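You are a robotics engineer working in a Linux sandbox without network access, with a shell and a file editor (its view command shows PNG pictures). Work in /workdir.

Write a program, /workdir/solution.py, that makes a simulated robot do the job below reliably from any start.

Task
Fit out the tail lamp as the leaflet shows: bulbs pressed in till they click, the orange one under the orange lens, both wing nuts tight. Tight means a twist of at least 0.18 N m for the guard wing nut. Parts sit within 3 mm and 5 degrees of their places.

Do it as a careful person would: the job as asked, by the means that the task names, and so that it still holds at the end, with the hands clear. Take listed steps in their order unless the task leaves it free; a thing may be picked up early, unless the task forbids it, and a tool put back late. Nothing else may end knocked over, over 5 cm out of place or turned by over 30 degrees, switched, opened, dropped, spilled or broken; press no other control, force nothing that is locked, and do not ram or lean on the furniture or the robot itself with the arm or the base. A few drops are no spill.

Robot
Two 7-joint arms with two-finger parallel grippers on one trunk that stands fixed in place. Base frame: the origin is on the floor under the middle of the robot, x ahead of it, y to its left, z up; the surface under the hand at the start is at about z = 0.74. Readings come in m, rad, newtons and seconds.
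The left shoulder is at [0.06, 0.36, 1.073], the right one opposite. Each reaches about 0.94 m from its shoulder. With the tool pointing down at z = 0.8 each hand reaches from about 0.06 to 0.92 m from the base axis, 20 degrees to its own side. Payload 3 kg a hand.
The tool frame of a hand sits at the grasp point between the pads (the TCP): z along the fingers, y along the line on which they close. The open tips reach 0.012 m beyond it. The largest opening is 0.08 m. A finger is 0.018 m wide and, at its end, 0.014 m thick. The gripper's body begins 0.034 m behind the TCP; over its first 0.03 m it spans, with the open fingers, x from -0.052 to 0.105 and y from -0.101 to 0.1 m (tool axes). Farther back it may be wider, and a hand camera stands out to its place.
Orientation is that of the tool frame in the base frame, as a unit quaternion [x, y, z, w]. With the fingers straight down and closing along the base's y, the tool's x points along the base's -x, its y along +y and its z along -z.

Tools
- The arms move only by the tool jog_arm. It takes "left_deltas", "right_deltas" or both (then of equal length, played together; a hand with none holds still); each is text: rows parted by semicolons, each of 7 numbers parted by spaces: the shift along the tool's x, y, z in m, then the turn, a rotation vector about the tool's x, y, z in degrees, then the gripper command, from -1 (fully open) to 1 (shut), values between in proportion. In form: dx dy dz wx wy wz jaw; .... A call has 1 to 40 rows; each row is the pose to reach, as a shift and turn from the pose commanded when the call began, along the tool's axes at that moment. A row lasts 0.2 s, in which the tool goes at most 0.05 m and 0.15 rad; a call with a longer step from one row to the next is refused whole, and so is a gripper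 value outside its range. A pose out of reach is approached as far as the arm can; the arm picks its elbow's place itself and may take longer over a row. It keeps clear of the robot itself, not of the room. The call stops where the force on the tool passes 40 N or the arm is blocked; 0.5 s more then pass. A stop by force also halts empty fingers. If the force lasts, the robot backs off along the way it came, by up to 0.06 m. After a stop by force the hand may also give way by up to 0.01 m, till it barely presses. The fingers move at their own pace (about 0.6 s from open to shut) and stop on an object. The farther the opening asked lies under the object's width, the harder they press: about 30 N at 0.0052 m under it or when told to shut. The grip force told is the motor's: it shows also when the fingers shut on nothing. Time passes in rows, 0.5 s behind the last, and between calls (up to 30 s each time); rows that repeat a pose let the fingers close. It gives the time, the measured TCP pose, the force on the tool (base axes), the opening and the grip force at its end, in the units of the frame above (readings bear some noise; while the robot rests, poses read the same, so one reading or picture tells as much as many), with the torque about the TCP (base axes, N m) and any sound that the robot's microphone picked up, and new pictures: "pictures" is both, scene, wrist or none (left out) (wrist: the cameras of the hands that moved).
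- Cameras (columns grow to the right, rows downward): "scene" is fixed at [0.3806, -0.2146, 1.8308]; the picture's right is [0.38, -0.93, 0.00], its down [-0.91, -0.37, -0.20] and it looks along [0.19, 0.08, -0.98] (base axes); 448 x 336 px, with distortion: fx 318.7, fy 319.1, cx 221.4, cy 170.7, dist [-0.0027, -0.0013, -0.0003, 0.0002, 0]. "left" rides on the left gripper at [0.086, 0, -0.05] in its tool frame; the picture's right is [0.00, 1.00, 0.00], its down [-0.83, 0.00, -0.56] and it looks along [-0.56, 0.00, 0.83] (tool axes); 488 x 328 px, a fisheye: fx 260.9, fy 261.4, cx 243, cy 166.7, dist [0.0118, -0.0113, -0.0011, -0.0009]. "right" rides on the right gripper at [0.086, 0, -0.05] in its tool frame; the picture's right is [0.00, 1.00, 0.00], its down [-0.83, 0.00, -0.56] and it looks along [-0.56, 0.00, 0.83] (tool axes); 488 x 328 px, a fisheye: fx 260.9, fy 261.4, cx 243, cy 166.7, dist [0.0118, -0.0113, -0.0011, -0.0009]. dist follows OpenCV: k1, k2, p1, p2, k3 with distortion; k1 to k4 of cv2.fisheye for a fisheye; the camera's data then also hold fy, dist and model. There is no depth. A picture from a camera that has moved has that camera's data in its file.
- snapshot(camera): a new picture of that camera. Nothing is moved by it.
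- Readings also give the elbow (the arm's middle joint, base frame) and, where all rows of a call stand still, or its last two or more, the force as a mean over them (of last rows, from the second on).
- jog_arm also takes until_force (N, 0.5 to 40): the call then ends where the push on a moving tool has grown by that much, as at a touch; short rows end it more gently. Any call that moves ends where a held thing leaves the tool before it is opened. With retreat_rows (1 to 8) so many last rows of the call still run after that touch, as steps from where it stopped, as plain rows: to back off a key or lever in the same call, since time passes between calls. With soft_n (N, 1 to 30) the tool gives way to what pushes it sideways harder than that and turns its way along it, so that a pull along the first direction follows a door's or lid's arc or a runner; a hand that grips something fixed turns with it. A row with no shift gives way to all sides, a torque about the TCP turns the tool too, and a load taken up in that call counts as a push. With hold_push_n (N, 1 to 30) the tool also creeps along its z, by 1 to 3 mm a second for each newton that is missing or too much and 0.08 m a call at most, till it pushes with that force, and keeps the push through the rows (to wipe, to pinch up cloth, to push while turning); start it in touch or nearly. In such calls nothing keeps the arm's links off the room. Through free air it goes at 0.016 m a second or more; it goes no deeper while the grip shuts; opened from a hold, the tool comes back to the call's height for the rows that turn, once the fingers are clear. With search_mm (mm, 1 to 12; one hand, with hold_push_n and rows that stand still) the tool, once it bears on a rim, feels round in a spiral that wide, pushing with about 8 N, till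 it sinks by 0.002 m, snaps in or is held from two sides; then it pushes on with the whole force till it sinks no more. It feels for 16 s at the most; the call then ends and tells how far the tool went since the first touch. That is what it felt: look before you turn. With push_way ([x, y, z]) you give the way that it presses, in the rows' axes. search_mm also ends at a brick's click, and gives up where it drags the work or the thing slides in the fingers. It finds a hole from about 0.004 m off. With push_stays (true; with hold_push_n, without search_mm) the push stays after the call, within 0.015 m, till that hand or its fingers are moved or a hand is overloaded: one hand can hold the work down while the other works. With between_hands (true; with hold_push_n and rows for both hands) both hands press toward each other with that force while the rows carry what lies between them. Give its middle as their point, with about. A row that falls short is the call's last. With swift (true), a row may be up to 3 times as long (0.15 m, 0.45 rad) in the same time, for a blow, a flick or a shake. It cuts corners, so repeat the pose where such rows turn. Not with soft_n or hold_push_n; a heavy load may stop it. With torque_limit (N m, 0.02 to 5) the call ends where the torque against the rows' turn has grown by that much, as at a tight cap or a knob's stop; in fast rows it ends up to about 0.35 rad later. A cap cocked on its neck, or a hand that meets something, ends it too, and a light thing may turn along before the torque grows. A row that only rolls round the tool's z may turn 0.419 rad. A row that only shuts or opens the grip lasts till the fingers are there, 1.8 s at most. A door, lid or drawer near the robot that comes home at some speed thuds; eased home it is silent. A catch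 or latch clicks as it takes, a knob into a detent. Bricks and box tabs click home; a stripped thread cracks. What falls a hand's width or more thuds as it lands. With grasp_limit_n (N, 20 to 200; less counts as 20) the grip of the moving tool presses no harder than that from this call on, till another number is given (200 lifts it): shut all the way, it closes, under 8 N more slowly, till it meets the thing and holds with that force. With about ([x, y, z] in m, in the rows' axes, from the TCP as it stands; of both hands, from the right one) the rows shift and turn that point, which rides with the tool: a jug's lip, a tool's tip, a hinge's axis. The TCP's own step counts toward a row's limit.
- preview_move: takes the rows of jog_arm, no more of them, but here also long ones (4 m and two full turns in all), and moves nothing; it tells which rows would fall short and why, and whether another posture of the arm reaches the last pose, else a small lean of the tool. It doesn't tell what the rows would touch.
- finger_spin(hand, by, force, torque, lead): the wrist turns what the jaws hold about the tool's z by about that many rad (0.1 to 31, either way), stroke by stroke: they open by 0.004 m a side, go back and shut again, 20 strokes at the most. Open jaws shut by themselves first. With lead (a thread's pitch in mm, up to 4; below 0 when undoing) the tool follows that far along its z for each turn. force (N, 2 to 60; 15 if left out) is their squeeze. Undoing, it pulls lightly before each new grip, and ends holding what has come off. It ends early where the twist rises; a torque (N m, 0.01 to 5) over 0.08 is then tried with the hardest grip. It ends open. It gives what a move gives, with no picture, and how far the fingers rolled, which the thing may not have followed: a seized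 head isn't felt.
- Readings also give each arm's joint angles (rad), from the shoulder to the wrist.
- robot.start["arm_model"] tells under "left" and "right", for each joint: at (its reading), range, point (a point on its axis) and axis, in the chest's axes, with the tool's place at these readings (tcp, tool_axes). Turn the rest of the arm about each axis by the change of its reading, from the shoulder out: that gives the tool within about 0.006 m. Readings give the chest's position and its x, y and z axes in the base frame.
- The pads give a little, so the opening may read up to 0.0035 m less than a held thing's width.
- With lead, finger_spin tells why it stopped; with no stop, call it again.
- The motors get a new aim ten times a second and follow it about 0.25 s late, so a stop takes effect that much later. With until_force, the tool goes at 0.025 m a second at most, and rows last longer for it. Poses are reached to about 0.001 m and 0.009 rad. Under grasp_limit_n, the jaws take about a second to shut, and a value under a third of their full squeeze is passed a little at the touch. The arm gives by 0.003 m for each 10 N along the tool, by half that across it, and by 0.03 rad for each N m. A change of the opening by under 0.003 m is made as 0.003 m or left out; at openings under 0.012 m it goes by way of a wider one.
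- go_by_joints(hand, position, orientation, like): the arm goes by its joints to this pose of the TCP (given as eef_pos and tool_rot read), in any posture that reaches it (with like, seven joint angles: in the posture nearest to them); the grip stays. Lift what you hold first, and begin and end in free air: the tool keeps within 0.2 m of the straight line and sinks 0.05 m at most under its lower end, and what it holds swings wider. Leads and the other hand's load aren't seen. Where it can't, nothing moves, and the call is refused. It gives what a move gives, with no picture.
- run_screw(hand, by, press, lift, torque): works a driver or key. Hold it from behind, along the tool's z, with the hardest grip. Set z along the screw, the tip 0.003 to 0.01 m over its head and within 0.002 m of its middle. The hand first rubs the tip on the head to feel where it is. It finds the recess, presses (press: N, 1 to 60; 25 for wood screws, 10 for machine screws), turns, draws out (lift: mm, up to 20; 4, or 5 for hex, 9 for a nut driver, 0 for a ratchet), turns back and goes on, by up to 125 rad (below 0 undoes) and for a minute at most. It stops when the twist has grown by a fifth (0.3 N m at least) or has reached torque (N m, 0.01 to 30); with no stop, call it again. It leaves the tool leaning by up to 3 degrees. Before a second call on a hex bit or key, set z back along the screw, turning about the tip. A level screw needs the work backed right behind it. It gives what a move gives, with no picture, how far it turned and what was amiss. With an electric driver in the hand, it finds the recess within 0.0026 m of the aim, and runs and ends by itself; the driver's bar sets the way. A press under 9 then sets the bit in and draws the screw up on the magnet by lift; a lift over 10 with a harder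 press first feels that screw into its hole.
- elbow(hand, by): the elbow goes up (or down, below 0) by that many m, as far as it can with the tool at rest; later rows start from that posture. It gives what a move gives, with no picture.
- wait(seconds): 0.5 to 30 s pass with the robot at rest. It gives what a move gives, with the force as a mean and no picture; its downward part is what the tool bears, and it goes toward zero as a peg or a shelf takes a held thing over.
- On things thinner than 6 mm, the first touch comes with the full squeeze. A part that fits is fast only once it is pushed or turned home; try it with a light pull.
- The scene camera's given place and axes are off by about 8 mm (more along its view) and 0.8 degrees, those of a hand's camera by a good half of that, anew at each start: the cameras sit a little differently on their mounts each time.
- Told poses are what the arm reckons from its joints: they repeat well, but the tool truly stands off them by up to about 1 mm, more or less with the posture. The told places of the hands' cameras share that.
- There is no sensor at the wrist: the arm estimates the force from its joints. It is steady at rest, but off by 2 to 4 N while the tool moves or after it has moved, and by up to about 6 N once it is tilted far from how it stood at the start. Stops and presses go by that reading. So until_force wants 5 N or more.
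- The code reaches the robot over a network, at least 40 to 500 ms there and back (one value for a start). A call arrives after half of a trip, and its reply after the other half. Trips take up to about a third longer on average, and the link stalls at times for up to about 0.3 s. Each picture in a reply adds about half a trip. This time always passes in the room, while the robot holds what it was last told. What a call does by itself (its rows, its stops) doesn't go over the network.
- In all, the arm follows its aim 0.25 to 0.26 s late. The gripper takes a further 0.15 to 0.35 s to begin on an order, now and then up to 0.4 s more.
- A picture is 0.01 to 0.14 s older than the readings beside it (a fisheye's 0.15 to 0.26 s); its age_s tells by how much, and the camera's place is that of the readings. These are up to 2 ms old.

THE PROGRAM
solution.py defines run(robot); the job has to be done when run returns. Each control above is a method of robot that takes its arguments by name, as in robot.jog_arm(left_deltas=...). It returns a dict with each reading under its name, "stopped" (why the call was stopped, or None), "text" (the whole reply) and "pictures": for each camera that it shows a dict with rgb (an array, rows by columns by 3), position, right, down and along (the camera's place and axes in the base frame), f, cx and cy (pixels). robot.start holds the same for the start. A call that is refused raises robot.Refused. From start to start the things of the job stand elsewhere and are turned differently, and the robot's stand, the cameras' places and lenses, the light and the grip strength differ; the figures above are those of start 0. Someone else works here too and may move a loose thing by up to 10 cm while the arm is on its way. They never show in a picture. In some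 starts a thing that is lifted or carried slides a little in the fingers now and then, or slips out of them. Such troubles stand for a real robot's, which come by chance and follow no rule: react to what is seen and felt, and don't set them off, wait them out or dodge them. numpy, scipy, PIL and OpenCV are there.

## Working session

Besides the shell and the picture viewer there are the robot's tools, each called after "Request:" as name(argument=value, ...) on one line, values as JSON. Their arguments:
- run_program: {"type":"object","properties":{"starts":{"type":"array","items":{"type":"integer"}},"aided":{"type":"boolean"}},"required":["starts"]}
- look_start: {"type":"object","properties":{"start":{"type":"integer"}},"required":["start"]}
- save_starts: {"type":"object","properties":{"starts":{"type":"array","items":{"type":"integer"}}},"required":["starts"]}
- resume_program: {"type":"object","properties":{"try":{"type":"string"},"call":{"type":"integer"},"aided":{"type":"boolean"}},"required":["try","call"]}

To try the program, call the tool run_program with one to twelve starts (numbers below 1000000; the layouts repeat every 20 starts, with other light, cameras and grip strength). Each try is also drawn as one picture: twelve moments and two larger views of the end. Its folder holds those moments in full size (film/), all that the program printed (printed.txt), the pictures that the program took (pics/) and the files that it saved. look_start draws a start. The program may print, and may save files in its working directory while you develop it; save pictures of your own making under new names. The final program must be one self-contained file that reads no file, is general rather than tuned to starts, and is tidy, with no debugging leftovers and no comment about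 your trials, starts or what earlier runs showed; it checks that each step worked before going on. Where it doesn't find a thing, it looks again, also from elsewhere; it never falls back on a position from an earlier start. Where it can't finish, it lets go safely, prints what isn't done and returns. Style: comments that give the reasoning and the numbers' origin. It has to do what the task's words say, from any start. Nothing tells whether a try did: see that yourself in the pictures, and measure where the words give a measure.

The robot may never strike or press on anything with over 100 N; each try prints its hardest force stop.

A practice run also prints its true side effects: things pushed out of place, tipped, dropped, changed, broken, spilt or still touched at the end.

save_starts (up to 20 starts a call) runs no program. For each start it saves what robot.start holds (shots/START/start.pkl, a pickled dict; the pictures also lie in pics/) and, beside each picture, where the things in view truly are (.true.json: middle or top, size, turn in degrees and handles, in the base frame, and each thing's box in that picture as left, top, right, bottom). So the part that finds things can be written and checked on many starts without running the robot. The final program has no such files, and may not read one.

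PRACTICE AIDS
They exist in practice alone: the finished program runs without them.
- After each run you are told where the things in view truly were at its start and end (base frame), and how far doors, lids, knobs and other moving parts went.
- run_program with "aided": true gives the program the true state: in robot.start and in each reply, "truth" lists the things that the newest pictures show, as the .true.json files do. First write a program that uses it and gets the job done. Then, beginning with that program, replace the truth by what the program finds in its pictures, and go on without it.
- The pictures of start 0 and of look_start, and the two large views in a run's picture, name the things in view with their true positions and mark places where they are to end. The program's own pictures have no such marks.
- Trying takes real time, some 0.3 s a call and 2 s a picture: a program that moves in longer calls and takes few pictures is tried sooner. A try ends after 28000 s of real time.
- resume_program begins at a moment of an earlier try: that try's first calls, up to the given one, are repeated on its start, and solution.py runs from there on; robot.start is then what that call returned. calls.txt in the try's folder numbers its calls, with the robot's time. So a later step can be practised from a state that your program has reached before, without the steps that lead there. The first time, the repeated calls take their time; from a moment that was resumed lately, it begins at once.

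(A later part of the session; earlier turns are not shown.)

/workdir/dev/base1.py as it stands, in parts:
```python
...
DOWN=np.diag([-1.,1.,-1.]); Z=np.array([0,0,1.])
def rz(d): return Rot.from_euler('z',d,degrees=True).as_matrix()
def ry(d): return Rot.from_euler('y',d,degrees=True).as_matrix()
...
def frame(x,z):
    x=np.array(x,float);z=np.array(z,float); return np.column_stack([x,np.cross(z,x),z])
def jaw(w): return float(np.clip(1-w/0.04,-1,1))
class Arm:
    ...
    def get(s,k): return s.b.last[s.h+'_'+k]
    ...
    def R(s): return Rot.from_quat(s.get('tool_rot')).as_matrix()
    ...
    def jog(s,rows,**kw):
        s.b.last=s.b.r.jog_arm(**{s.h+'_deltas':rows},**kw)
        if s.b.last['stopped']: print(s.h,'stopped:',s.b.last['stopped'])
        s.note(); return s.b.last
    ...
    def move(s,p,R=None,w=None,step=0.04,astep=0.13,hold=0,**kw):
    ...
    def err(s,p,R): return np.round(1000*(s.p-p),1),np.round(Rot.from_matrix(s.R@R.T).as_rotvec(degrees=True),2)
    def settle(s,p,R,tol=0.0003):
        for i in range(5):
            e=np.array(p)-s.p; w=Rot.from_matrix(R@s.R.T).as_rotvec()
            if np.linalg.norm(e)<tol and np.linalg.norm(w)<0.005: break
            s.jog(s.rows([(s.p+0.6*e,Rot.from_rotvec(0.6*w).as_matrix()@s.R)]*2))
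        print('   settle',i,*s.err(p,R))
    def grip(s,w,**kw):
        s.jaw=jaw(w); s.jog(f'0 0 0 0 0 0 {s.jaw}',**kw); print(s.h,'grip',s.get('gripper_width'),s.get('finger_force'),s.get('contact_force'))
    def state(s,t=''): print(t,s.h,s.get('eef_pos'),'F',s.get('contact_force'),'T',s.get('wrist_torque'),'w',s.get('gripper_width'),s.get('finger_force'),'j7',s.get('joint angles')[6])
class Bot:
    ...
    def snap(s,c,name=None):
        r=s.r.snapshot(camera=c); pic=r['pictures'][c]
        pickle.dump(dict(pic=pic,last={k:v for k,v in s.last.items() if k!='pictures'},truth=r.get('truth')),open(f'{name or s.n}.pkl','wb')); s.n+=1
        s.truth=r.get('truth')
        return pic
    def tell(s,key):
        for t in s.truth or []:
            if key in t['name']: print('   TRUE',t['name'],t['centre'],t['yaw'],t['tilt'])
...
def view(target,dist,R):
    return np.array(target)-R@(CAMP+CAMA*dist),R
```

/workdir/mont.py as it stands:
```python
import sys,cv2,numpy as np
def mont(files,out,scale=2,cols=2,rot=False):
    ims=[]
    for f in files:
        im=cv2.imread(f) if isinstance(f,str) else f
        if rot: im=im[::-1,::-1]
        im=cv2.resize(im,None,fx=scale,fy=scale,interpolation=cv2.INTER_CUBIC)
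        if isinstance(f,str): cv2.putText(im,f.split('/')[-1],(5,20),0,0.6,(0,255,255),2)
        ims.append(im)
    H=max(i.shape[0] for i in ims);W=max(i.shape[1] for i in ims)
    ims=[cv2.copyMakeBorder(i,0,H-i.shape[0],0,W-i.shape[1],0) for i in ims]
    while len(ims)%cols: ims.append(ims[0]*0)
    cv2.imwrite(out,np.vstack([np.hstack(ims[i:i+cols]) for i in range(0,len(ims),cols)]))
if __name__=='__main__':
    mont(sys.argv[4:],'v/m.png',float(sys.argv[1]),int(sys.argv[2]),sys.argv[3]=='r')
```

```bash
cd /workdir; cp dev/base1.py solution.py; cat >> solution.py <<'EOF'
def run(robot):
    b=Bot(robot); L,R=b.L,b.Rt
    H=np.array([0.6033,-0.0296,0.790])
    R.jaw=jaw(0.03); L.jaw=-1
    def look():
        b.snap('left'); print(b.last['time']); b.tell('lamp guard'); b.tell('red lens'); b.tell('bowl')
    G=ry(-28)@rz(90)@DOWN; g=np.array([0.82,-0.0296,0.787])-G[:,2]*0.004
    p=g+[H[0]-0.82,0,0.04]
    R.state(); L.state(); look()
    b.last=robot.wait(seconds=1); look()
    b.last=robot.wait(seconds=5); look()
    L.move(*view([0.6,0.14,0.81],0.2,rz(-50)@DOWN),hold=2); look()
    R.grip(0,grasp_limit_n=60); look()
    b.last=robot.wait(seconds=2); look()
    R.move(g+[-0.03,0,0.09],G,step=0.02); look()
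    R.move(p+Z*0.05,G); R.move(p+Z*0.03,G); R.settle(p+Z*0.03,G); look()
    for dz in (0.026,0.023,0.021,0.019,0.017,0.014,0.011,0.008,0.005,0.002,0,-0.002):
        R.move(p+Z*dz,G,step=0.002,hold=3); print(dz,R.err(p,G),R.get('mean force'),R.get('wrist_torque'))
        if R.get('mean force')[2]>5: break
    look()
EOF
```

```text
(no output)
```

Request:
resume_program(try="runs/009_start0", call=248, aided=true)

```text
start 0: the program ran to its end; ended at 373 s after 25 calls; force stops 0; side effects: lamp guard is still touched; lamp guard does not stay where it was left; picture: runs/011_start0/film.png
truly, at the start (base frame, m): lamp guard middle [0.82, -0.03, 0.771], turned -90.0 degrees; reflector bowl middle [0.64, -0.378, 0.763], turned 157.0 degrees; orange lens middle [0.703, -0.076, 0.767], turned -7.0 degrees; reflector bowl middle [0.543, -0.421, 0.761], turned -39.0 degrees; red lens middle [0.703, 0.155, 0.767], turned 168.0 degrees; reflector bowl middle [0.759, -0.262, 0.763], turned 90.0 degrees; red lens middle [0.715, -0.18, 0.767], turned -90.0 degrees; reflector bowl middle [0.764, -0.407, 0.763], turned 115.0 degrees; white lens middle [0.715, 0.02, 0.767], turned -90.0 degrees; orange bulb middle [0.624, 0.402, 0.75], turned 88.0 degrees; clear bulb middle [0.496, 0.086, 0.75], turned -85.0 degrees; clear bulb middle [0.557, 0.239, 0.762], turned -154.0 degrees; clear bulb middle [0.519, 0.232, 0.75], turned 114.0 degrees; guard wing nut middle [0.686, 0.269, 0.759], turned 113.0 degrees; guard wing nut middle [0.732, 0.249, 0.759], turned 8.0 degrees; tail lamp housing middle [0.599, -0.024, 0.782], turned -90.0 degrees
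truly, at the end (base frame, m): lamp guard middle [0.605, -0.03, 0.831], turned -90.0 degrees; orange lens middle [0.603, 0.097, 0.801], turned 83.0 degrees; reflector bowl middle [0.543, -0.421, 0.761], turned -38.0 degrees; red lens middle [0.603, -0.071, 0.801], turned 78.0 degrees; red lens middle [0.603, 0.012, 0.801], turned -1.0 degrees; white lens middle [0.603, -0.155, 0.801], turned 0.0 degrees; clear bulb middle [0.496, 0.086, 0.75], turned -85.0 degrees; clear bulb middle [0.557, 0.239, 0.762], turned -154.0 degrees; clear bulb middle [0.519, 0.232, 0.75], turned 114.0 degrees; guard wing nut middle [0.686, 0.269, 0.759], turned 113.0 degrees; guard wing nut middle [0.732, 0.249, 0.759], turned 8.0 degrees; tail lamp housing middle [0.599, -0.024, 0.782], turned -90.0 degrees; tail lamp job board middle [0.705, -0.03, 0.751], turned -90.0 degrees; tail lamp leaflet middle [0.985, -0.03, 0.873], turned -90.0 degrees
 -0.03, 0.771] -90.0 0
   TRUE red lens [0.603, -0.071, 0.801] 78.0 0
   TRUE red lens [0.604, 0.012, 0.801] 1.0 0
   TRUE reflector bowl [0.543, -0.421, 0.761] -38.0 24
343.1
   TRUE lamp guard [0.82, -0.03, 0.771] -90.0 0
   TRUE red lens [0.603, -0.071, 0.801] 78.0 0
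   TRUE red lens [0.604, 0.012, 0.801] 1.0 0
   TRUE reflector bowl [0.543, -0.421, 0.761] -38.0 24
349.0
   TRUE lamp guard [0.82, -0.03, 0.771] -90.0 0
   TRUE red lens [0.603, -0.071, 0.801] 78.0 0
   TRUE red lens [0.604, 0.012, 0.801] 1.0 0
   TRUE reflector bowl [0.543, -0.421, 0.761] -38.0 24
351.6
   TRUE lamp guard [0.82, -0.03, 0.771] -90.0 0
   TRUE red lens [0.603, -0.071, 0.801] 78.0 0
   TRUE red lens [0.604, 0.012, 0.801] 1.0 0
   TRUE reflector bowl [0.543, -0.421, 0.761] -38.0 24
right grip 0.0164 30.0 [-3.5, -0.4, -1.4]
353.1
   TRUE lamp guard [0.821, -0.03, 0.771] -90.0 0
   TRUE red lens [0.603, -0.071, 0.801] 78.0 0
   TRUE red lens [0.604, 0.012, 0.801] 1.0 0
   TRUE reflector bowl [0.543, -0.421, 0.761] -38.0 24
356.0
   TRUE lamp guard [0.821, -0.03, 0.771] -90.0 0
   TRUE red lens [0.603, -0.071, 0.801] 78.0 0
   TRUE red lens [0.604, 0.012, 0.801] 1.0 0
   TRUE reflector bowl [0.543, -0.421, 0.761] -38.0 24
357.8
   TRUE lamp guard [0.791, -0.03, 0.86] -90.0 0
   TRUE red lens [0.603, -0.071, 0.801] 78.0 0
   TRUE red lens [0.604, 0.012, 0.801] 1.0 0
   TRUE reflector bowl [0.543, -0.421, 0.761] -38.0 24
   settle 2 [-0.2  0.  -0.1] [-0.04 -0.07 -0.18]
362.7
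   TRUE lamp guard [0.604, -0.03, 0.84] -90.0 0
   TRUE red lens [0.603, -0.071, 0.801] 78.0 0
   TRUE red lens [0.604, 0.012, 0.801] 1.0 0
   TRUE reflector bowl [0.543, -0.421, 0.761] -38.0 24
0.026 (array([ 0.2,  0.5, 26.2]), array([ 0.  , -0.07,  0.33])) [-1.01, 0.94, -2.73] [0.01, -0.11, -0.04]
0.023 (array([-0.3, -0.7, 22.7]), array([-0.04, -0.07, -0.18])) [-1.21, 0.34, -3.32] [0.05, -0.1, 0.03]
0.021 (array([ 0.3,  0.7, 21.1]), array([ 0.04,  0.01, -0.16])) [-1.08, -0.57, -3.92] [0.09, -0.15, 0.1]
0.019 (array([-0.1, -0.2, 20.2]), array([-0.1 ,  0.03,  0.39])) [-0.62, 0.51, -1.83] [-0.01, 0.02, 0.07]
0.017 (array([-0.1, -0.2, 20.2]), array([-0.14,  0.1 ,  0.22])) [-1.2, -1.2, 4.58] [-0.04, 0.1, 0.2]
0.014 (array([ 0.9, -0.3, 19.6]), array([ 0.55, -0.31, -0.2 ])) [-2.35, -3.31, 16.53] [-0.09, -0.03, 0.2]
372.9
   TRUE lamp guard [0.605, -0.03, 0.831] -90.0 2
   TRUE red lens [0.603, -0.071, 0.801] 78.0 0
   TRUE red lens [0.603, 0.012, 0.801] -1.0 0
   TRUE reflector bowl [0.543, -0.421, 0.761] -38.0 24
```

```bash
cd /workdir; sed -n 245,268p runs/011_start0/calls.txt | tr '\n' ';'; cp dev/base1.py solution.py; cat >> solution.py <<'EOF'
def run(robot):
    b=Bot(robot); L,R=b.L,b.Rt
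    H=np.array([0.6033,-0.0296,0.790])
    R.jaw=jaw(0); L.jaw=-1
    def look():
        b.snap('left'); b.tell('lamp guard'); print('   lenses',[(t['centre'],t['tilt']) for t in b.truth if 'lens' in t['name']])
    G=ry(-28)@rz(90)@DOWN; V=rz(90)@DOWN
    S=np.array([H[0]+0.115,H[1]-0.05,0.787]); g=S-G[:,2]*0.004
    R.move(g+Z*0.05,G); R.move(g+Z*0.008,G); R.move(g-Z*0.002,G,step=0.003,until_force=8); R.grip(0.034); R.move(R.p-G[:,2]*0.04); look()
    g=S+Z*0.004
    R.move(g+Z*0.04,V); R.settle(g+Z*0.04,V); R.move(g,V,step=0.01,until_force=10); R.grip(0,grasp_limit_n=60); R.move(g+Z*0.08,V,step=0.02); look()
    p=np.array([H[0],H[1],g[2]+0.04])
    R.move(p+Z*0.04,V)
    for dx,dy,dyaw in ((0,0,0),(1,0,0),(0,1,0),(0,0,0.4),(-1.5,-1,0),(1,-1,-0.5)):
        print('==== offset',dx,dy,dyaw)
        q=p+[dx/1000,dy/1000,0]; Vq=rz(dyaw)@V
        R.move(q+Z*0.036,Vq,step=0.005);R.move(q+Z*0.024,Vq,step=0.005); R.settle(q+Z*0.024,Vq); look()
        R.move(q-Z*0.003,Vq,step=0.002,until_force=8); print(R.err(p,V),R.get('contact_force'))
        for k in range(3):
            if R.p[2]-p[2]<0.004: break
            r=R.jog(';'.join([f'0 0 0 0 0 0 {R.jaw}']*3),hold_push_n=6,search_mm=3); print(b.last['time'],R.err(p,V),R.get('contact_force'),R.get('wrist_torque'))
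        look()
        R.move([*R.p[:2],p[2]+0.03],V,step=0.003)
EOF
```

```text
245 338.5 s snapshot;246 339.6 s jog_arm;247 341.1 s jog_arm;248 341.2 s snapshot;249 341.4 s snapshot;250 343.1 s wait;251 343.2 s snapshot;252 349.0 s wait;253 349.1 s snapshot;254 351.6 s jog_arm;255 351.8 s snapshot;256 353.1 s jog_arm;257 353.2 s snapshot;258 356.0 s wait;259 356.1 s snapshot;260 357.8 s jog_arm;261 358.0 s snapshot;262 359.8 s jog_arm;263 360.6 s jog_arm;264 361.6 s jog_arm;265 362.7 s jog_arm;266 362.8 s snapshot;267 364.5 s jog_arm;268 366.1 s jog_arm;
```

Request:
resume_program(try="runs/011_start0", call=261, aided=true)

```text
start 0: the program ran to its end; ended at 490 s after 85 calls; force stops 2, the hardest at 87 N; side effects: lamp guard is still touched; picture: runs/012_start0/film.png
truly, at the start (base frame, m): lamp guard middle [0.82, -0.03, 0.771], turned -90.0 degrees; reflector bowl middle [0.64, -0.378, 0.763], turned 157.0 degrees; orange lens middle [0.703, -0.076, 0.767], turned -7.0 degrees; reflector bowl middle [0.543, -0.421, 0.761], turned -39.0 degrees; red lens middle [0.703, 0.155, 0.767], turned 168.0 degrees; reflector bowl middle [0.759, -0.262, 0.763], turned 90.0 degrees; red lens middle [0.715, -0.18, 0.767], turned -90.0 degrees; reflector bowl middle [0.764, -0.407, 0.763], turned 115.0 degrees; white lens middle [0.715, 0.02, 0.767], turned -90.0 degrees; orange bulb middle [0.624, 0.402, 0.75], turned 88.0 degrees; clear bulb middle [0.496, 0.086, 0.75], turned -85.0 degrees; clear bulb middle [0.557, 0.239, 0.762], turned -154.0 degrees; clear bulb middle [0.519, 0.232, 0.75], turned 114.0 degrees; guard wing nut middle [0.686, 0.269, 0.759], turned 113.0 degrees; guard wing nut middle [0.732, 0.249, 0.759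], turned 8.0 degrees; tail lamp housing middle [0.599, -0.024, 0.782], turned -90.0 degrees
truly, at the end (base frame, m): lamp guard middle [0.603, -0.028, 0.841], turned -90.0 degrees; orange lens middle [0.603, 0.097, 0.801], turned 84.0 degrees; reflector bowl middle [0.543, -0.422, 0.761], turned -38.0 degrees; red lens middle [0.603, -0.071, 0.801], turned 78.0 degrees; red lens middle [0.603, 0.012, 0.801], turned 3.0 degrees; white lens middle [0.603, -0.155, 0.824], turned 0.0 degrees; clear bulb middle [0.496, 0.086, 0.75], turned -85.0 degrees; clear bulb middle [0.557, 0.239, 0.762], turned -154.0 degrees; clear bulb middle [0.519, 0.232, 0.75], turned 114.0 degrees; guard wing nut middle [0.686, 0.269, 0.759], turned 113.0 degrees; guard wing nut middle [0.732, 0.249, 0.759], turned 8.0 degrees; tail lamp housing middle [0.599, -0.024, 0.782], turned -90.0 degrees; tail lamp job board middle [0.705, -0.03, 0.751], turned -90.0 degrees; tail lamp leaflet middle [0.985, -0.03, 0.873], turned -90.0 degrees
0.826], 1)]
right stopped: stopped in row 5 (right hand): the force on the tool changed by as much as was asked; the commanded pose now lies on the row's line, as far along as the tool got
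(array([ 0. , -0.1, 19.9]), array([0.16, 0.16, 0.4 ])) [-1.8, 0.5, -2.4]
right stopped: stopped in row 3 (right hand): it sank and bears again, or is held from two sides; the commanded pose is now the measured one
447.9 (array([ 0.1, -1.9,  2.6]), array([-0.73, -0.08, -0.08])) [0.4, 1.5, -2.0] [-0.1, 0.03, 0.14]
   TRUE lamp guard [0.603, -0.031, 0.814] -90.0 0
   lenses [([0.603, 0.096, 0.801], 0), ([0.603, -0.072, 0.801], 0), ([0.604, 0.012, 0.801], 0), ([0.603, -0.157, 0.802], 0)]
==== offset -1.5 -1 0
   settle 4 [0.2 0.5 0.6] [0.   0.   0.16]
   TRUE lamp guard [0.602, -0.029, 0.836] -90.0 1
   lenses [([0.603, 0.096, 0.801], 0), ([0.603, -0.072, 0.801], 0), ([0.604, 0.012, 0.801], 0), ([0.604, -0.155, 0.801], 0)]
right stopped: stopped in row 7 (right hand): the force on the tool changed by as much as was asked; the commanded pose now lies on the row's line, as far along as the tool got
(array([-1.3, -0.7, 19.1]), array([0.  , 0.  , 0.32])) [-0.6, 0.2, -3.0]
right stopped: stopped in row 3 (right hand): it sank and bears again, or is held from two sides; the commanded pose is now the measured one
468.9 (array([ 0.4, -2.1,  2.5]), array([ 0.49, -0.  , -0.08])) [-2.9, 0.5, -0.8] [0.1, -0.33, 0.07]
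   TRUE lamp guard [0.603, -0.03, 0.814] -90.0 0
   lenses [([0.603, 0.096, 0.801], 0), ([0.603, -0.072, 0.801], 0), ([0.603, 0.012, 0.801], 0), ([0.603, -0.156, 0.801], 0)]
==== offset 1 -1 -0.5
   settle 4 [ 0.2 -0.4 -0.4] [0.   0.16 0.01]
   TRUE lamp guard [0.604, -0.03, 0.835] -90.0 1
   lenses [([0.603, 0.096, 0.801], 0), ([0.603, -0.072, 0.801], 0), ([0.603, 0.012, 0.801], 0), ([0.603, -0.156, 0.801], 0)]
right stopped: stopped in row 6 (right hand): the force on the tool changed by as much as was asked; the commanded pose now lies on the row's line, as far along as the tool got
(array([ 1.5, -1. , 18.7]), array([ 0.16,  0.32, -0.49])) [-1.1, -1.1, -2.1]
right stopped: stopped in row 3 (right hand): it sank and bears again, or is held from two sides; the commanded pose is now the measured one
487.0 (array([ 0.6, -0.1,  2.4]), array([-1.86, -0.08, -0.16])) [-0.5, -0.5, -2.0] [0.26, -0.16, -0.02]
   TRUE lamp guard [0.603, -0.029, 0.814] -90.0 0
   lenses [([0.603, 0.097, 0.801], 0), ([0.603, -0.071, 0.801], 0), ([0.603, 0.012, 0.801], 0), ([0.603, -0.156, 0.801], 0)]
```

```bash
cd /workdir; cat runs/012_start0/printed.txt | cut -c1-220
```

```text
right stopped: stopped in row 2 (right hand): the force on the tool passed its limit at 87 N (the readings are from after the stop); the commanded pose is now the measured one
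right stopped: stopped in row 3 (right hand): the force on the tool passed its limit at 73 N (the readings are from after the stop); the commanded pose is now the measured one
right grip 0.0344 0.1 [-2.4, 0.3, 0.7]
   TRUE lamp guard [0.721, -0.078, 0.771] -90.0 0
   lenses [([0.603, 0.097, 0.801], 0), ([0.603, -0.071, 0.801], 0), ([0.604, 0.012, 0.801], 0), ([0.603, -0.155, 0.801], 0)]
   settle 2 [ 0.1  0.1 -0. ] [0. 0. 0.]
right grip 0.0136 30.2 [-1.0, -0.4, 2.6]
   TRUE lamp guard [0.718, -0.078, 0.851] -90.0 0
   lenses [([0.603, 0.097, 0.801], 0), ([0.603, -0.071, 0.801], 0), ([0.604, 0.012, 0.801], 0), ([0.603, -0.155, 0.801], 0)]
==== offset 0 0 0
   settle 4 [-0.4  0.4  0.1] [0. 0. 0.]
   TRUE lamp guard [0.603, -0.028, 0.835] -90.0 0
   lenses [([0.603, 0.097, 0.801], 0), ([0.603, -0.071, 0.801], 0), ([0.604, 0.012, 0.801], 0), ([0.603, -0.155, 0.801], 0)]
right stopped: stopped in row 5 (right hand): the force on the tool changed by as much as was asked; the commanded pose now lies on the row's line, as far along as the tool got
(array([ 0.6, -0.7, 19.9]), array([0., 0., 0.])) [-1.3, 0.2, -3.1]
right stopped: stopped in row 3 (right hand): it sank and bears again, or is held from two sides; the commanded pose is now the measured one
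389.1 (array([ 0.3, -0.4, 12. ]), array([-1.78, -0.16,  0.  ])) [-0.9, 1.0, -3.8] [0.06, -0.08, 0.16]
right stopped: stopped in row 3 (right hand): it sank and bears again, or is held from two sides; the commanded pose is now the measured one
397.6 (array([ 0. , -0.6,  2.7]), array([ 2.59, -0.49,  0.08])) [-0.1, -0.4, -2.2] [-0.14, -0.03, 0.12]
   TRUE lamp guard [0.603, -0.029, 0.814] -90.0 0
   lenses [([0.603, 0.097, 0.801], 0), ([0.603, -0.071, 0.801], 0), ([0.604, 0.013, 0.801], 0), ([0.603, -0.155, 0.801], 0)]
==== offset 1 0 0
   settle 4 [-0.2  0.1  0.1] [ 0.16 -0.16  0.  ]
   TRUE lamp guard [0.604, -0.029, 0.835] -90.0 2
   lenses [([0.603, 0.096, 0.801], 0), ([0.603, -0.071, 0.801], 0), ([0.604, 0.013, 0.801], 0), ([0.605, -0.155, 0.828], 2)]
right stopped: stopped in row 14 (right hand): the force on the tool changed by as much as was asked; the commanded pose now lies on the row's line, as far along as the tool got
(array([ 0.6, -0.5,  3. ]), array([-0.08, -0.08, -0.16])) [-1.2, 0.8, -2.9]
   TRUE lamp guard [0.603, -0.029, 0.814] -90.0 0
   lenses [([0.603, 0.096, 0.801], 0), ([0.603, -0.071, 0.801], 0), ([0.604, 0.013, 0.801], 0), ([0.604, -0.155, 0.802], 0)]
==== offset 0 1 0
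   settle 4 [ 0.  -0.1  0.1] [ 0.16 -0.    0.  ]
   TRUE lamp guard [0.603, -0.027, 0.835] -90.0 1
   lenses [([0.603, 0.097, 0.801], 0), ([0.603, -0.071, 0.801], 0), ([0.604, 0.013, 0.801], 0), ([0.603, -0.153, 0.823], 1)]
right stopped: stopped in row 5 (right hand): the force on the tool changed by as much as was asked; the commanded pose now lies on the row's line, as far along as the tool got
(array([ 0.1,  0.8, 20.4]), array([0.08, 0.08, 0.08])) [-2.9, 0.9, -3.0]
right stopped: stopped in row 3 (right hand): it sank and bears again, or is held from two sides; the commanded pose is now the measured one
430.0 (array([ 0.1, -0.6,  2.7]), array([1.7 , 0.24, 0.  ])) [-1.5, -0.7, -3.4] [0.11, -0.27, 0.12]
   TRUE lamp guard [0.603, -0.029, 0.814] -90.0 0
   lenses [([0.603, 0.097, 0.801], 0), ([0.603, -0.071, 0.801], 0), ([0.604, 0.013, 0.801], 0), ([0.603, -0.155, 0.802], 0)]
==== offset 0 0 0.4
   settle 4 [0.5 0.1 0.2] [-0.24  0.24 -0.08]
   TRUE lamp guard [0.603, -0.029, 0.836] -90.0 1
   lenses [([0.603, 0.097, 0.801], 0), ([0.603, -0.071, 0.801], 0), ([0.604, 0.013, 0.801], 0), ([0.604, -0.155, 0.826], 1)]
right stopped: stopped in row 5 (right hand): the force on the tool changed by as much as was asked; the commanded pose now lies on the row's line, as far along as the tool got
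(array([ 0. , -0.1, 19.9]), array([0.16, 0.16, 0.4 ])) [-1.8, 0.5, -2.4]
right stopped: stopped in row 3 (right hand): it sank and bears again, or is held from two sides; the commanded pose is now the measured one
447.9 (array([ 0.1, -1.9,  2.6]), array([-0.73, -0.08, -0.08])) [0.4, 1.5, -2.0] [-0.1, 0.03, 0.14]
   TRUE lamp guard [0.603, -0.031, 0.814] -90.0 0
   lenses [([0.603, 0.096, 0.801], 0), ([0.603, -0.072, 0.801], 0), ([0.604, 0.012, 0.801], 0), ([0.603, -0.157, 0.802], 0)]
==== offset -1.5 -1 0
   settle 4 [0.2 0.5 0.6] [0.   0.   0.16]
   TRUE lamp guard [0.602, -0.029, 0.836] -90.0 1
   lenses [([0.603, 0.096, 0.801], 0), ([0.603, -0.072, 0.801], 0), ([0.604, 0.012, 0.801], 0), ([0.604, -0.155, 0.801], 0)]
right stopped: stopped in row 7 (right hand): the force on the tool changed by as much as was asked; the commanded pose now lies on the row's line, as far along as the tool got
(array([-1.3, -0.7, 19.1]), array([0.  , 0.  , 0.32])) [-0.6, 0.2, -3.0]
right stopped: stopped in row 3 (right hand): it sank and bears again, or is held from two sides; the commanded pose is now the measured one
468.9 (array([ 0.4, -2.1,  2.5]), array([ 0.49, -0.  , -0.08])) [-2.9, 0.5, -0.8] [0.1, -0.33, 0.07]
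   TRUE lamp guard [0.603, -0.03, 0.814] -90.0 0
   lenses [([0.603, 0.096, 0.801], 0), ([0.603, -0.072, 0.801], 0), ([0.603, 0.012, 0.801], 0), ([0.603, -0.156, 0.801], 0)]
==== offset 1 -1 -0.5
   settle 4 [ 0.2 -0.4 -0.4] [0.   0.16 0.01]
   TRUE lamp guard [0.604, -0.03, 0.835] -90.0 1
   lenses [([0.603, 0.096, 0.801], 0), ([0.603, -0.072, 0.801], 0), ([0.603, 0.012, 0.801], 0), ([0.603, -0.156, 0.801], 0)]
right stopped: stopped in row 6 (right hand): the force on the tool changed by as much as was asked; the commanded pose now lies on the row's line, as far along as the tool got
(array([ 1.5, -1. , 18.7]), array([ 0.16,  0.32, -0.49])) [-1.1, -1.1, -2.1]
right stopped: stopped in row 3 (right hand): it sank and bears again, or is held from two sides; the commanded pose is now the measured one
487.0 (array([ 0.6, -0.1,  2.4]), array([-1.86, -0.08, -0.16])) [-0.5, -0.5, -2.0] [0.26, -0.16, -0.02]
   TRUE lamp guard [0.603, -0.029, 0.814] -90.0 0
   lenses [([0.603, 0.097, 0.801], 0), ([0.603, -0.071, 0.801], 0), ([0.603, 0.012, 0.801], 0), ([0.603, -0.156, 0.801], 0)]
```

```bash
cd /workdir; tail -6 runs/012_start0/calls.txt; cp dev/base1.py solution.py; cat >> solution.py <<'EOF'
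def run(robot):
    b=Bot(robot); L,R=b.L,b.Rt
    H=np.array([0.6033,-0.0296,0.790])
    R.jaw=jaw(0); L.jaw=-1
    def nut(p):
        b.snap('left'); t=min([t for t in b.truth if 'nut' in t['name']],key=lambda t:np.linalg.norm(np.array(t['centre'])-p)); print('   NUT',t['centre'],t['yaw'],t['tilt']); return t
    R.grip(0.03); R.move(R.p+Z*0.05); R.move([0.5,-0.3,1.0],DOWN); b.snap('left'); b.tell('lamp guard')
    L.move(L.p+Z*0.03)
    for c,hd,S,t1,t2 in (([0.686,0.269,0.759],23,[0.44,0.28,0.740],12,52),([0.732,0.249,0.759],-82,[0.44,0.20,0.740],0,52)):
        c=np.array(c); S=np.array(S); u=rz(hd)[:,0]; a=np.radians(t1)
        G=frame(u*np.cos(a)-Z*np.sin(a),-Z*np.cos(a)-u*np.sin(a))
        k=c+u*0.003                 # wing tips
        xo=-0.003
        zo=(0.012*np.cos(a)+0.009*np.sin(a)+0.001-0.007-xo*np.sin(a))/np.cos(a)
        off=np.array([xo,0,zo]); g=k-G@off; print('off',off,g)
        L.move(g+Z*0.14,G,w=0.042); L.move(g+Z*0.03,G); L.settle(g+Z*0.03,G); L.move(g,G,step=0.005,until_force=8); L.state()
        L.grip(0,grasp_limit_n=20); L.move(g+Z*0.12,G); nut(L.p)
        a=np.radians(t2); v=np.array([1.,0,0]); T=frame(v*np.cos(a)+Z*np.sin(a),v*np.sin(a)-Z*np.cos(a))
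        tot=np.radians(t1+t2); low=0.0125*np.sin(tot)+0.007*np.cos(tot)
        p=S+Z*low-T@off; print('place',p,'block',(p+T@[-0.052,0,-0.045])[2],'pad',(p+T@[-0.009,0,0.012])[2])
        L.move(p+Z*0.12,T); print(L.err(p+Z*0.12,T),L.get('joint angles')); L.move(p+Z*0.015,T); L.settle(p+Z*0.015,T); L.move(p+Z*0.001,T,step=0.002,until_force=6); L.state(); nut(L.p)
        L.grip(0.04); nut(L.p); L.move(L.p-T[:,2]*0.03+Z*0.01); nut(L.p); L.move(L.p+Z*0.1)
    L.move([0.45,0.24,0.85],DOWN); b.snap('left'); b.tell('nut')
EOF
```

```text
341 479.4 s jog_arm
342 479.6 s snapshot
343 481.5 s jog_arm
344 487.0 s jog_arm
345 487.1 s snapshot
346 489.9 s jog_arm
```

Request:
resume_program(try="runs/012_start0", call=345, aided=true)

```text
start 0: the program ran to its end; ended at 578 s after 59 calls; force stops 2, the hardest at 87 N; side effects: none; picture: runs/013_start0/film.png
truly, at the start (base frame, m): lamp guard middle [0.82, -0.03, 0.771], turned -90.0 degrees; reflector bowl middle [0.64, -0.378, 0.763], turned 157.0 degrees; orange lens middle [0.703, -0.076, 0.767], turned -7.0 degrees; reflector bowl middle [0.543, -0.421, 0.761], turned -39.0 degrees; red lens middle [0.703, 0.155, 0.767], turned 168.0 degrees; reflector bowl middle [0.759, -0.262, 0.763], turned 90.0 degrees; red lens middle [0.715, -0.18, 0.767], turned -90.0 degrees; reflector bowl middle [0.764, -0.407, 0.763], turned 115.0 degrees; white lens middle [0.715, 0.02, 0.767], turned -90.0 degrees; orange bulb middle [0.624, 0.402, 0.75], turned 88.0 degrees; clear bulb middle [0.496, 0.086, 0.75], turned -85.0 degrees; clear bulb middle [0.557, 0.239, 0.762], turned -154.0 degrees; clear bulb middle [0.519, 0.232, 0.75], turned 114.0 degrees; guard wing nut middle [0.686,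 0.269, 0.759], turned 113.0 degrees; guard wing nut middle [0.732, 0.249, 0.759], turned 8.0 degrees; tail lamp housing middle [0.599, -0.024, 0.782], turned -90.0 degrees
truly, at the end (base frame, m): lamp guard middle [0.603, -0.029, 0.814], turned -90.0 degrees; orange lens middle [0.603, 0.097, 0.801], turned 84.0 degrees; reflector bowl middle [0.543, -0.422, 0.761], turned -38.0 degrees; red lens middle [0.603, -0.071, 0.801], turned 78.0 degrees; red lens middle [0.603, 0.012, 0.801], turned 3.0 degrees; white lens middle [0.603, -0.156, 0.801], turned 0.0 degrees; clear bulb middle [0.496, 0.086, 0.75], turned -85.0 degrees; clear bulb middle [0.557, 0.239, 0.762], turned -154.0 degrees; clear bulb middle [0.519, 0.232, 0.75], turned 114.0 degrees; guard wing nut middle [0.682, 0.247, 0.758], turned 50.0 degrees; guard wing nut middle [0.432, 0.2, 0.749], turned 109.0 degrees; tail lamp housing middle [0.599, -0.024, 0.782], turned -90.0 degrees; tail lamp job board middle [0.705, -0.03, 0.751], turned -90.0 degrees
right grip 0.0296 0.1 [-0.6, -0.4, -0.6]
   TRUE lamp guard [0.603, -0.029, 0.814] -90.0 0
off [-0.003       0.          0.00841664] [0.69307349 0.27200252 0.76660898]
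   settle 4 [-0.1 -0.6  0.1] [-0.39  0.11  0.02]
 left [0.6923, 0.2727, 0.7667] F [0.8, 0.9, 0.5] T [0.0, 0.14, 0.02] w 0.0416 0.0 j7 -2.26
left grip 0.0168 15.9 [0.3, 7.0, 7.8]
left stopped: stopped in row 3 (left hand): the held thing left the tool; the commanded pose is now the measured one
   NUT [0.682, 0.247, 0.758] 50.0 120
place [0.43521459 0.28       0.76184935] block 0.7485775610957517 pad 0.7473693194072782
(array([ 0.9, -0.4, -0. ]), array([-0.26,  0.05,  0.  ])) [-0.74, -0.208, 1.059, 2.826, -2.855, 0.454, 0.082]
   settle 4 [-0.   0.4 -0.3] [0.   0.05 0.  ]
 left [0.4356, 0.2799, 0.7635] F [-1.8, 2.1, -0.5] T [0.01, -0.11, -0.13] w 0.0 0.1 j7 -0.269
   NUT [0.682, 0.247, 0.758] 50.0 120
left grip 0.04 0.0 [-2.1, 2.2, -0.6]
   NUT [0.682, 0.247, 0.758] 50.0 120
   NUT [0.682, 0.247, 0.758] 50.0 120
off [-0.003  0.     0.006] [0.73283504 0.24305839 0.765     ]
   settle 4 [-0.  -0.5 -0.4] [0.3  0.35 0.44]
 left [0.7329, 0.2433, 0.7653] F [0.5, 1.2, -0.2] T [-0.08, 0.09, 0.27] w 0.0432 0.0 j7 1.897
left grip 0.03 17.5 [0.4, 1.2, -0.2]
   NUT [0.732, 0.25, 0.878] 7.0 90
place [0.43711892 0.2        0.76021777] block 0.7469459730622429 pad 0.7457377313737694
(array([-0. , -0.3, -0.2]), array([ 0.26, -0.1 ,  0.25])) [0.41, -0.047, 0.052, 2.78, -2.417, 0.567, -0.342]
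   settle 4 [0.1 0.  0.3] [-0.2   0.05  0.16]
 left [0.4372, 0.1995, 0.7608] F [-1.5, 2.2, -0.8] T [0.16, -0.09, -0.05] w 0.03 17.6 j7 -0.094
   NUT [0.438, 0.2, 0.752] 105.0 38
left grip 0.04 0.1 [-1.6, 2.3, -0.6]
   NUT [0.432, 0.2, 0.749] 109.0 0
   NUT [0.432, 0.2, 0.749] 109.0 0
   TRUE guard wing nut [0.682, 0.247, 0.758] 50.0 120
   TRUE guard wing nut [0.432, 0.2, 0.749] 109.0 0
```

```bash
cd /workdir; cat runs/013_start0/printed.txt | cut -c1-220; python mont.py 1.3 3 r runs/013_start0/pics/*_left.png
```

```text
right grip 0.0296 0.1 [-0.6, -0.4, -0.6]
   TRUE lamp guard [0.603, -0.029, 0.814] -90.0 0
off [-0.003       0.          0.00841664] [0.69307349 0.27200252 0.76660898]
   settle 4 [-0.1 -0.6  0.1] [-0.39  0.11  0.02]
 left [0.6923, 0.2727, 0.7667] F [0.8, 0.9, 0.5] T [0.0, 0.14, 0.02] w 0.0416 0.0 j7 -2.26
left grip 0.0168 15.9 [0.3, 7.0, 7.8]
left stopped: stopped in row 3 (left hand): the held thing left the tool; the commanded pose is now the measured one
   NUT [0.682, 0.247, 0.758] 50.0 120
place [0.43521459 0.28       0.76184935] block 0.7485775610957517 pad 0.7473693194072782
(array([ 0.9, -0.4, -0. ]), array([-0.26,  0.05,  0.  ])) [-0.74, -0.208, 1.059, 2.826, -2.855, 0.454, 0.082]
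   settle 4 [-0.   0.4 -0.3] [0.   0.05 0.  ]
 left [0.4356, 0.2799, 0.7635] F [-1.8, 2.1, -0.5] T [0.01, -0.11, -0.13] w 0.0 0.1 j7 -0.269
   NUT [0.682, 0.247, 0.758] 50.0 120
left grip 0.04 0.0 [-2.1, 2.2, -0.6]
   NUT [0.682, 0.247, 0.758] 50.0 120
   NUT [0.682, 0.247, 0.758] 50.0 120
off [-0.003  0.     0.006] [0.73283504 0.24305839 0.765     ]
   settle 4 [-0.  -0.5 -0.4] [0.3  0.35 0.44]
 left [0.7329, 0.2433, 0.7653] F [0.5, 1.2, -0.2] T [-0.08, 0.09, 0.27] w 0.0432 0.0 j7 1.897
left grip 0.03 17.5 [0.4, 1.2, -0.2]
   NUT [0.732, 0.25, 0.878] 7.0 90
place [0.43711892 0.2        0.76021777] block 0.7469459730622429 pad 0.7457377313737694
(array([-0. , -0.3, -0.2]), array([ 0.26, -0.1 ,  0.25])) [0.41, -0.047, 0.052, 2.78, -2.417, 0.567, -0.342]
   settle 4 [0.1 0.  0.3] [-0.2   0.05  0.16]
 left [0.4372, 0.1995, 0.7608] F [-1.5, 2.2, -0.8] T [0.16, -0.09, -0.05] w 0.03 17.6 j7 -0.094
   NUT [0.438, 0.2, 0.752] 105.0 38
left grip 0.04 0.1 [-1.6, 2.3, -0.6]
   NUT [0.432, 0.2, 0.749] 109.0 0
   NUT [0.432, 0.2, 0.749] 109.0 0
   TRUE guard wing nut [0.682, 0.247, 0.758] 50.0 120
   TRUE guard wing nut [0.432, 0.2, 0.749] 109.0 0
```

View /workdir/v/m.png

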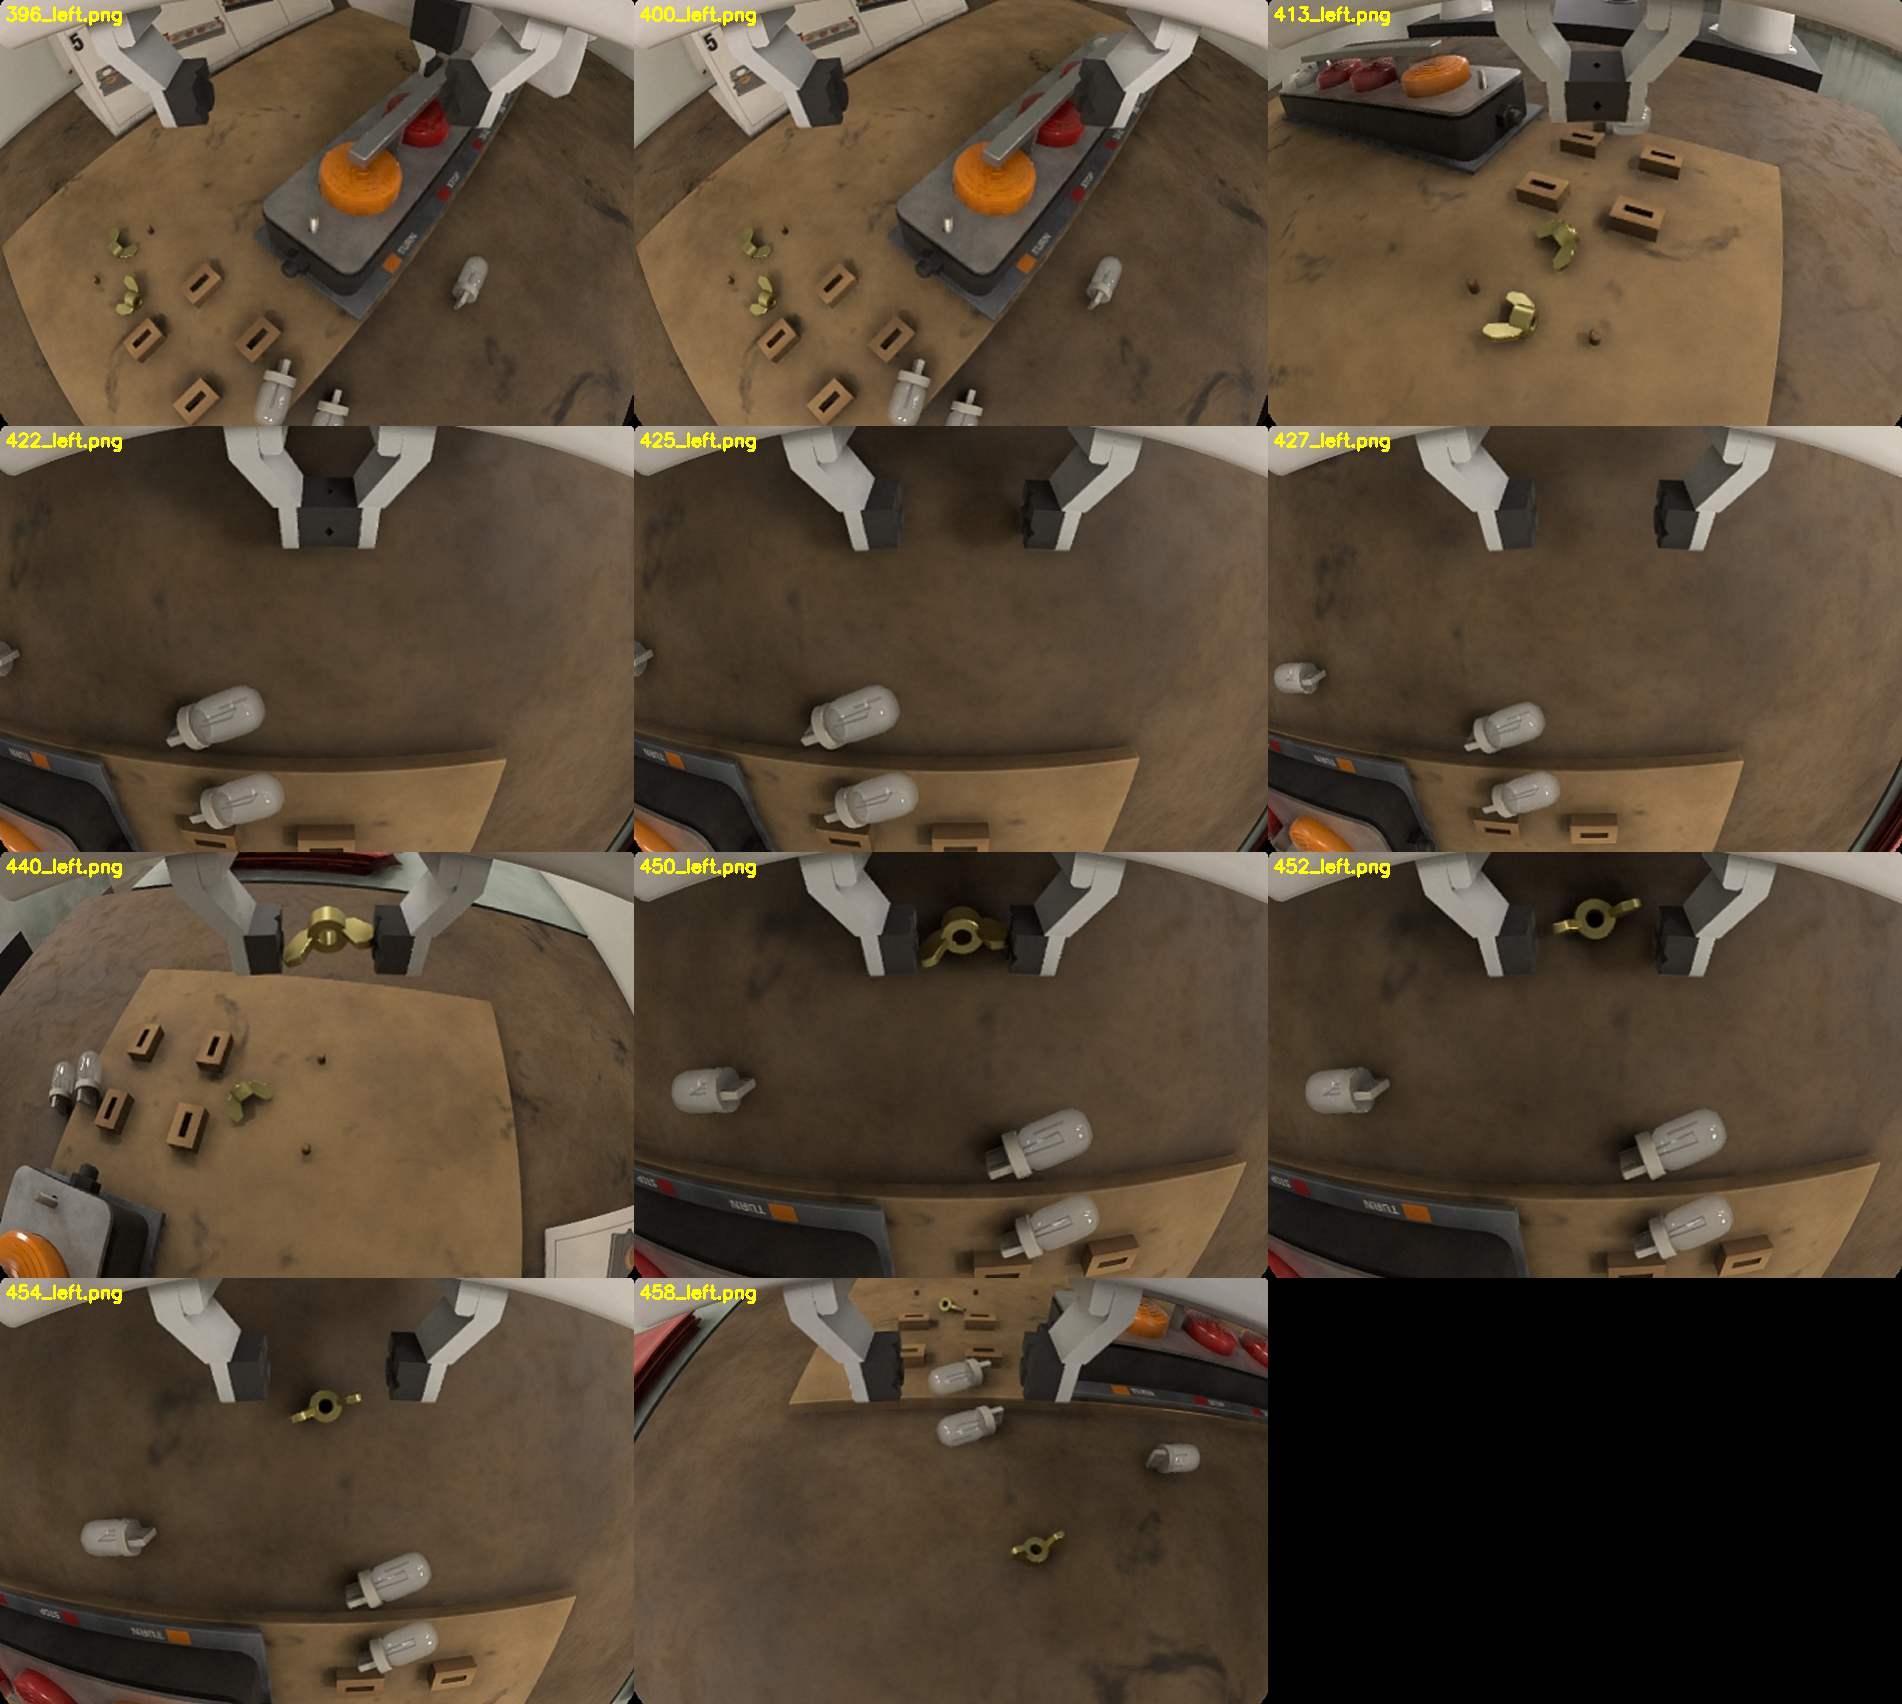

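```bash
cd /workdir; tail -2 runs/013_start0/calls.txt; cp dev/base1.py solution.py; cat >> solution.py <<'EOF'
def run(robot):
    b=Bot(robot); L,R=b.L,b.Rt
    H=np.array([0.6033,-0.0296,0.790])
    R.jaw=-1; L.jaw=jaw(0.04)
    def nut(p):
        b.snap('left'); t=min([t for t in b.truth if 'nut' in t['name']],key=lambda t:np.linalg.norm(np.array(t['centre'])-p)); print('   NUT',t['centre'],t['yaw'],t['tilt']); return t
    G=rz(109-180)@DOWN; g=np.array([0.432,0.2,0.7625])
    L.move(g+Z*0.05,G,w=0.016); L.move(g+Z*0.022,G); L.settle(g+Z*0.022,G); nut(g); L.move(g,G,step=0.004,until_force=8); L.state(); nut(g)
    L.grip(0,grasp_limit_n=30); nut(g); L.move(g+Z*0.12,G); nut(L.p)
    s=np.array([H[0],H[1]+0.177,0.812+0.0225]); G=rz(90)@DOWN
    L.move(s+Z*0.05,G); L.move(s+Z*0.006,G); L.settle(s+Z*0.006,G); nut(L.p)
    R.move(*view(s-Z*0.02+[0,-0.0,0],0.22,rz(70)@DOWN@ry(20)),hold=2) if False else None
    L.move(s-Z*0.006,G,step=0.002,until_force=6); L.state(); print(L.err(s,G)); nut(L.p)
    r=L.jog(';'.join([f'0 0 0 0 0 0 {L.jaw}']*3),hold_push_n=6,search_mm=2.5); print(r['text'][-400:]); print(L.err(s,G)); nut(L.p)
    for k in range(3):
        r=L.jog(';'.join(f'0 0 0 0 0 {15*(i+1)} {L.jaw}' for i in range(6)),hold_push_n=5,torque_limit=0.15); L.state(); print(L.err(s,G)); nut(L.p)
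    L.grip(0.01); nut(L.p); L.move(L.p+Z*0.03); nut(L.p)
EOF
```

```text
403 577.6 s jog_arm
404 577.8 s snapshot
```

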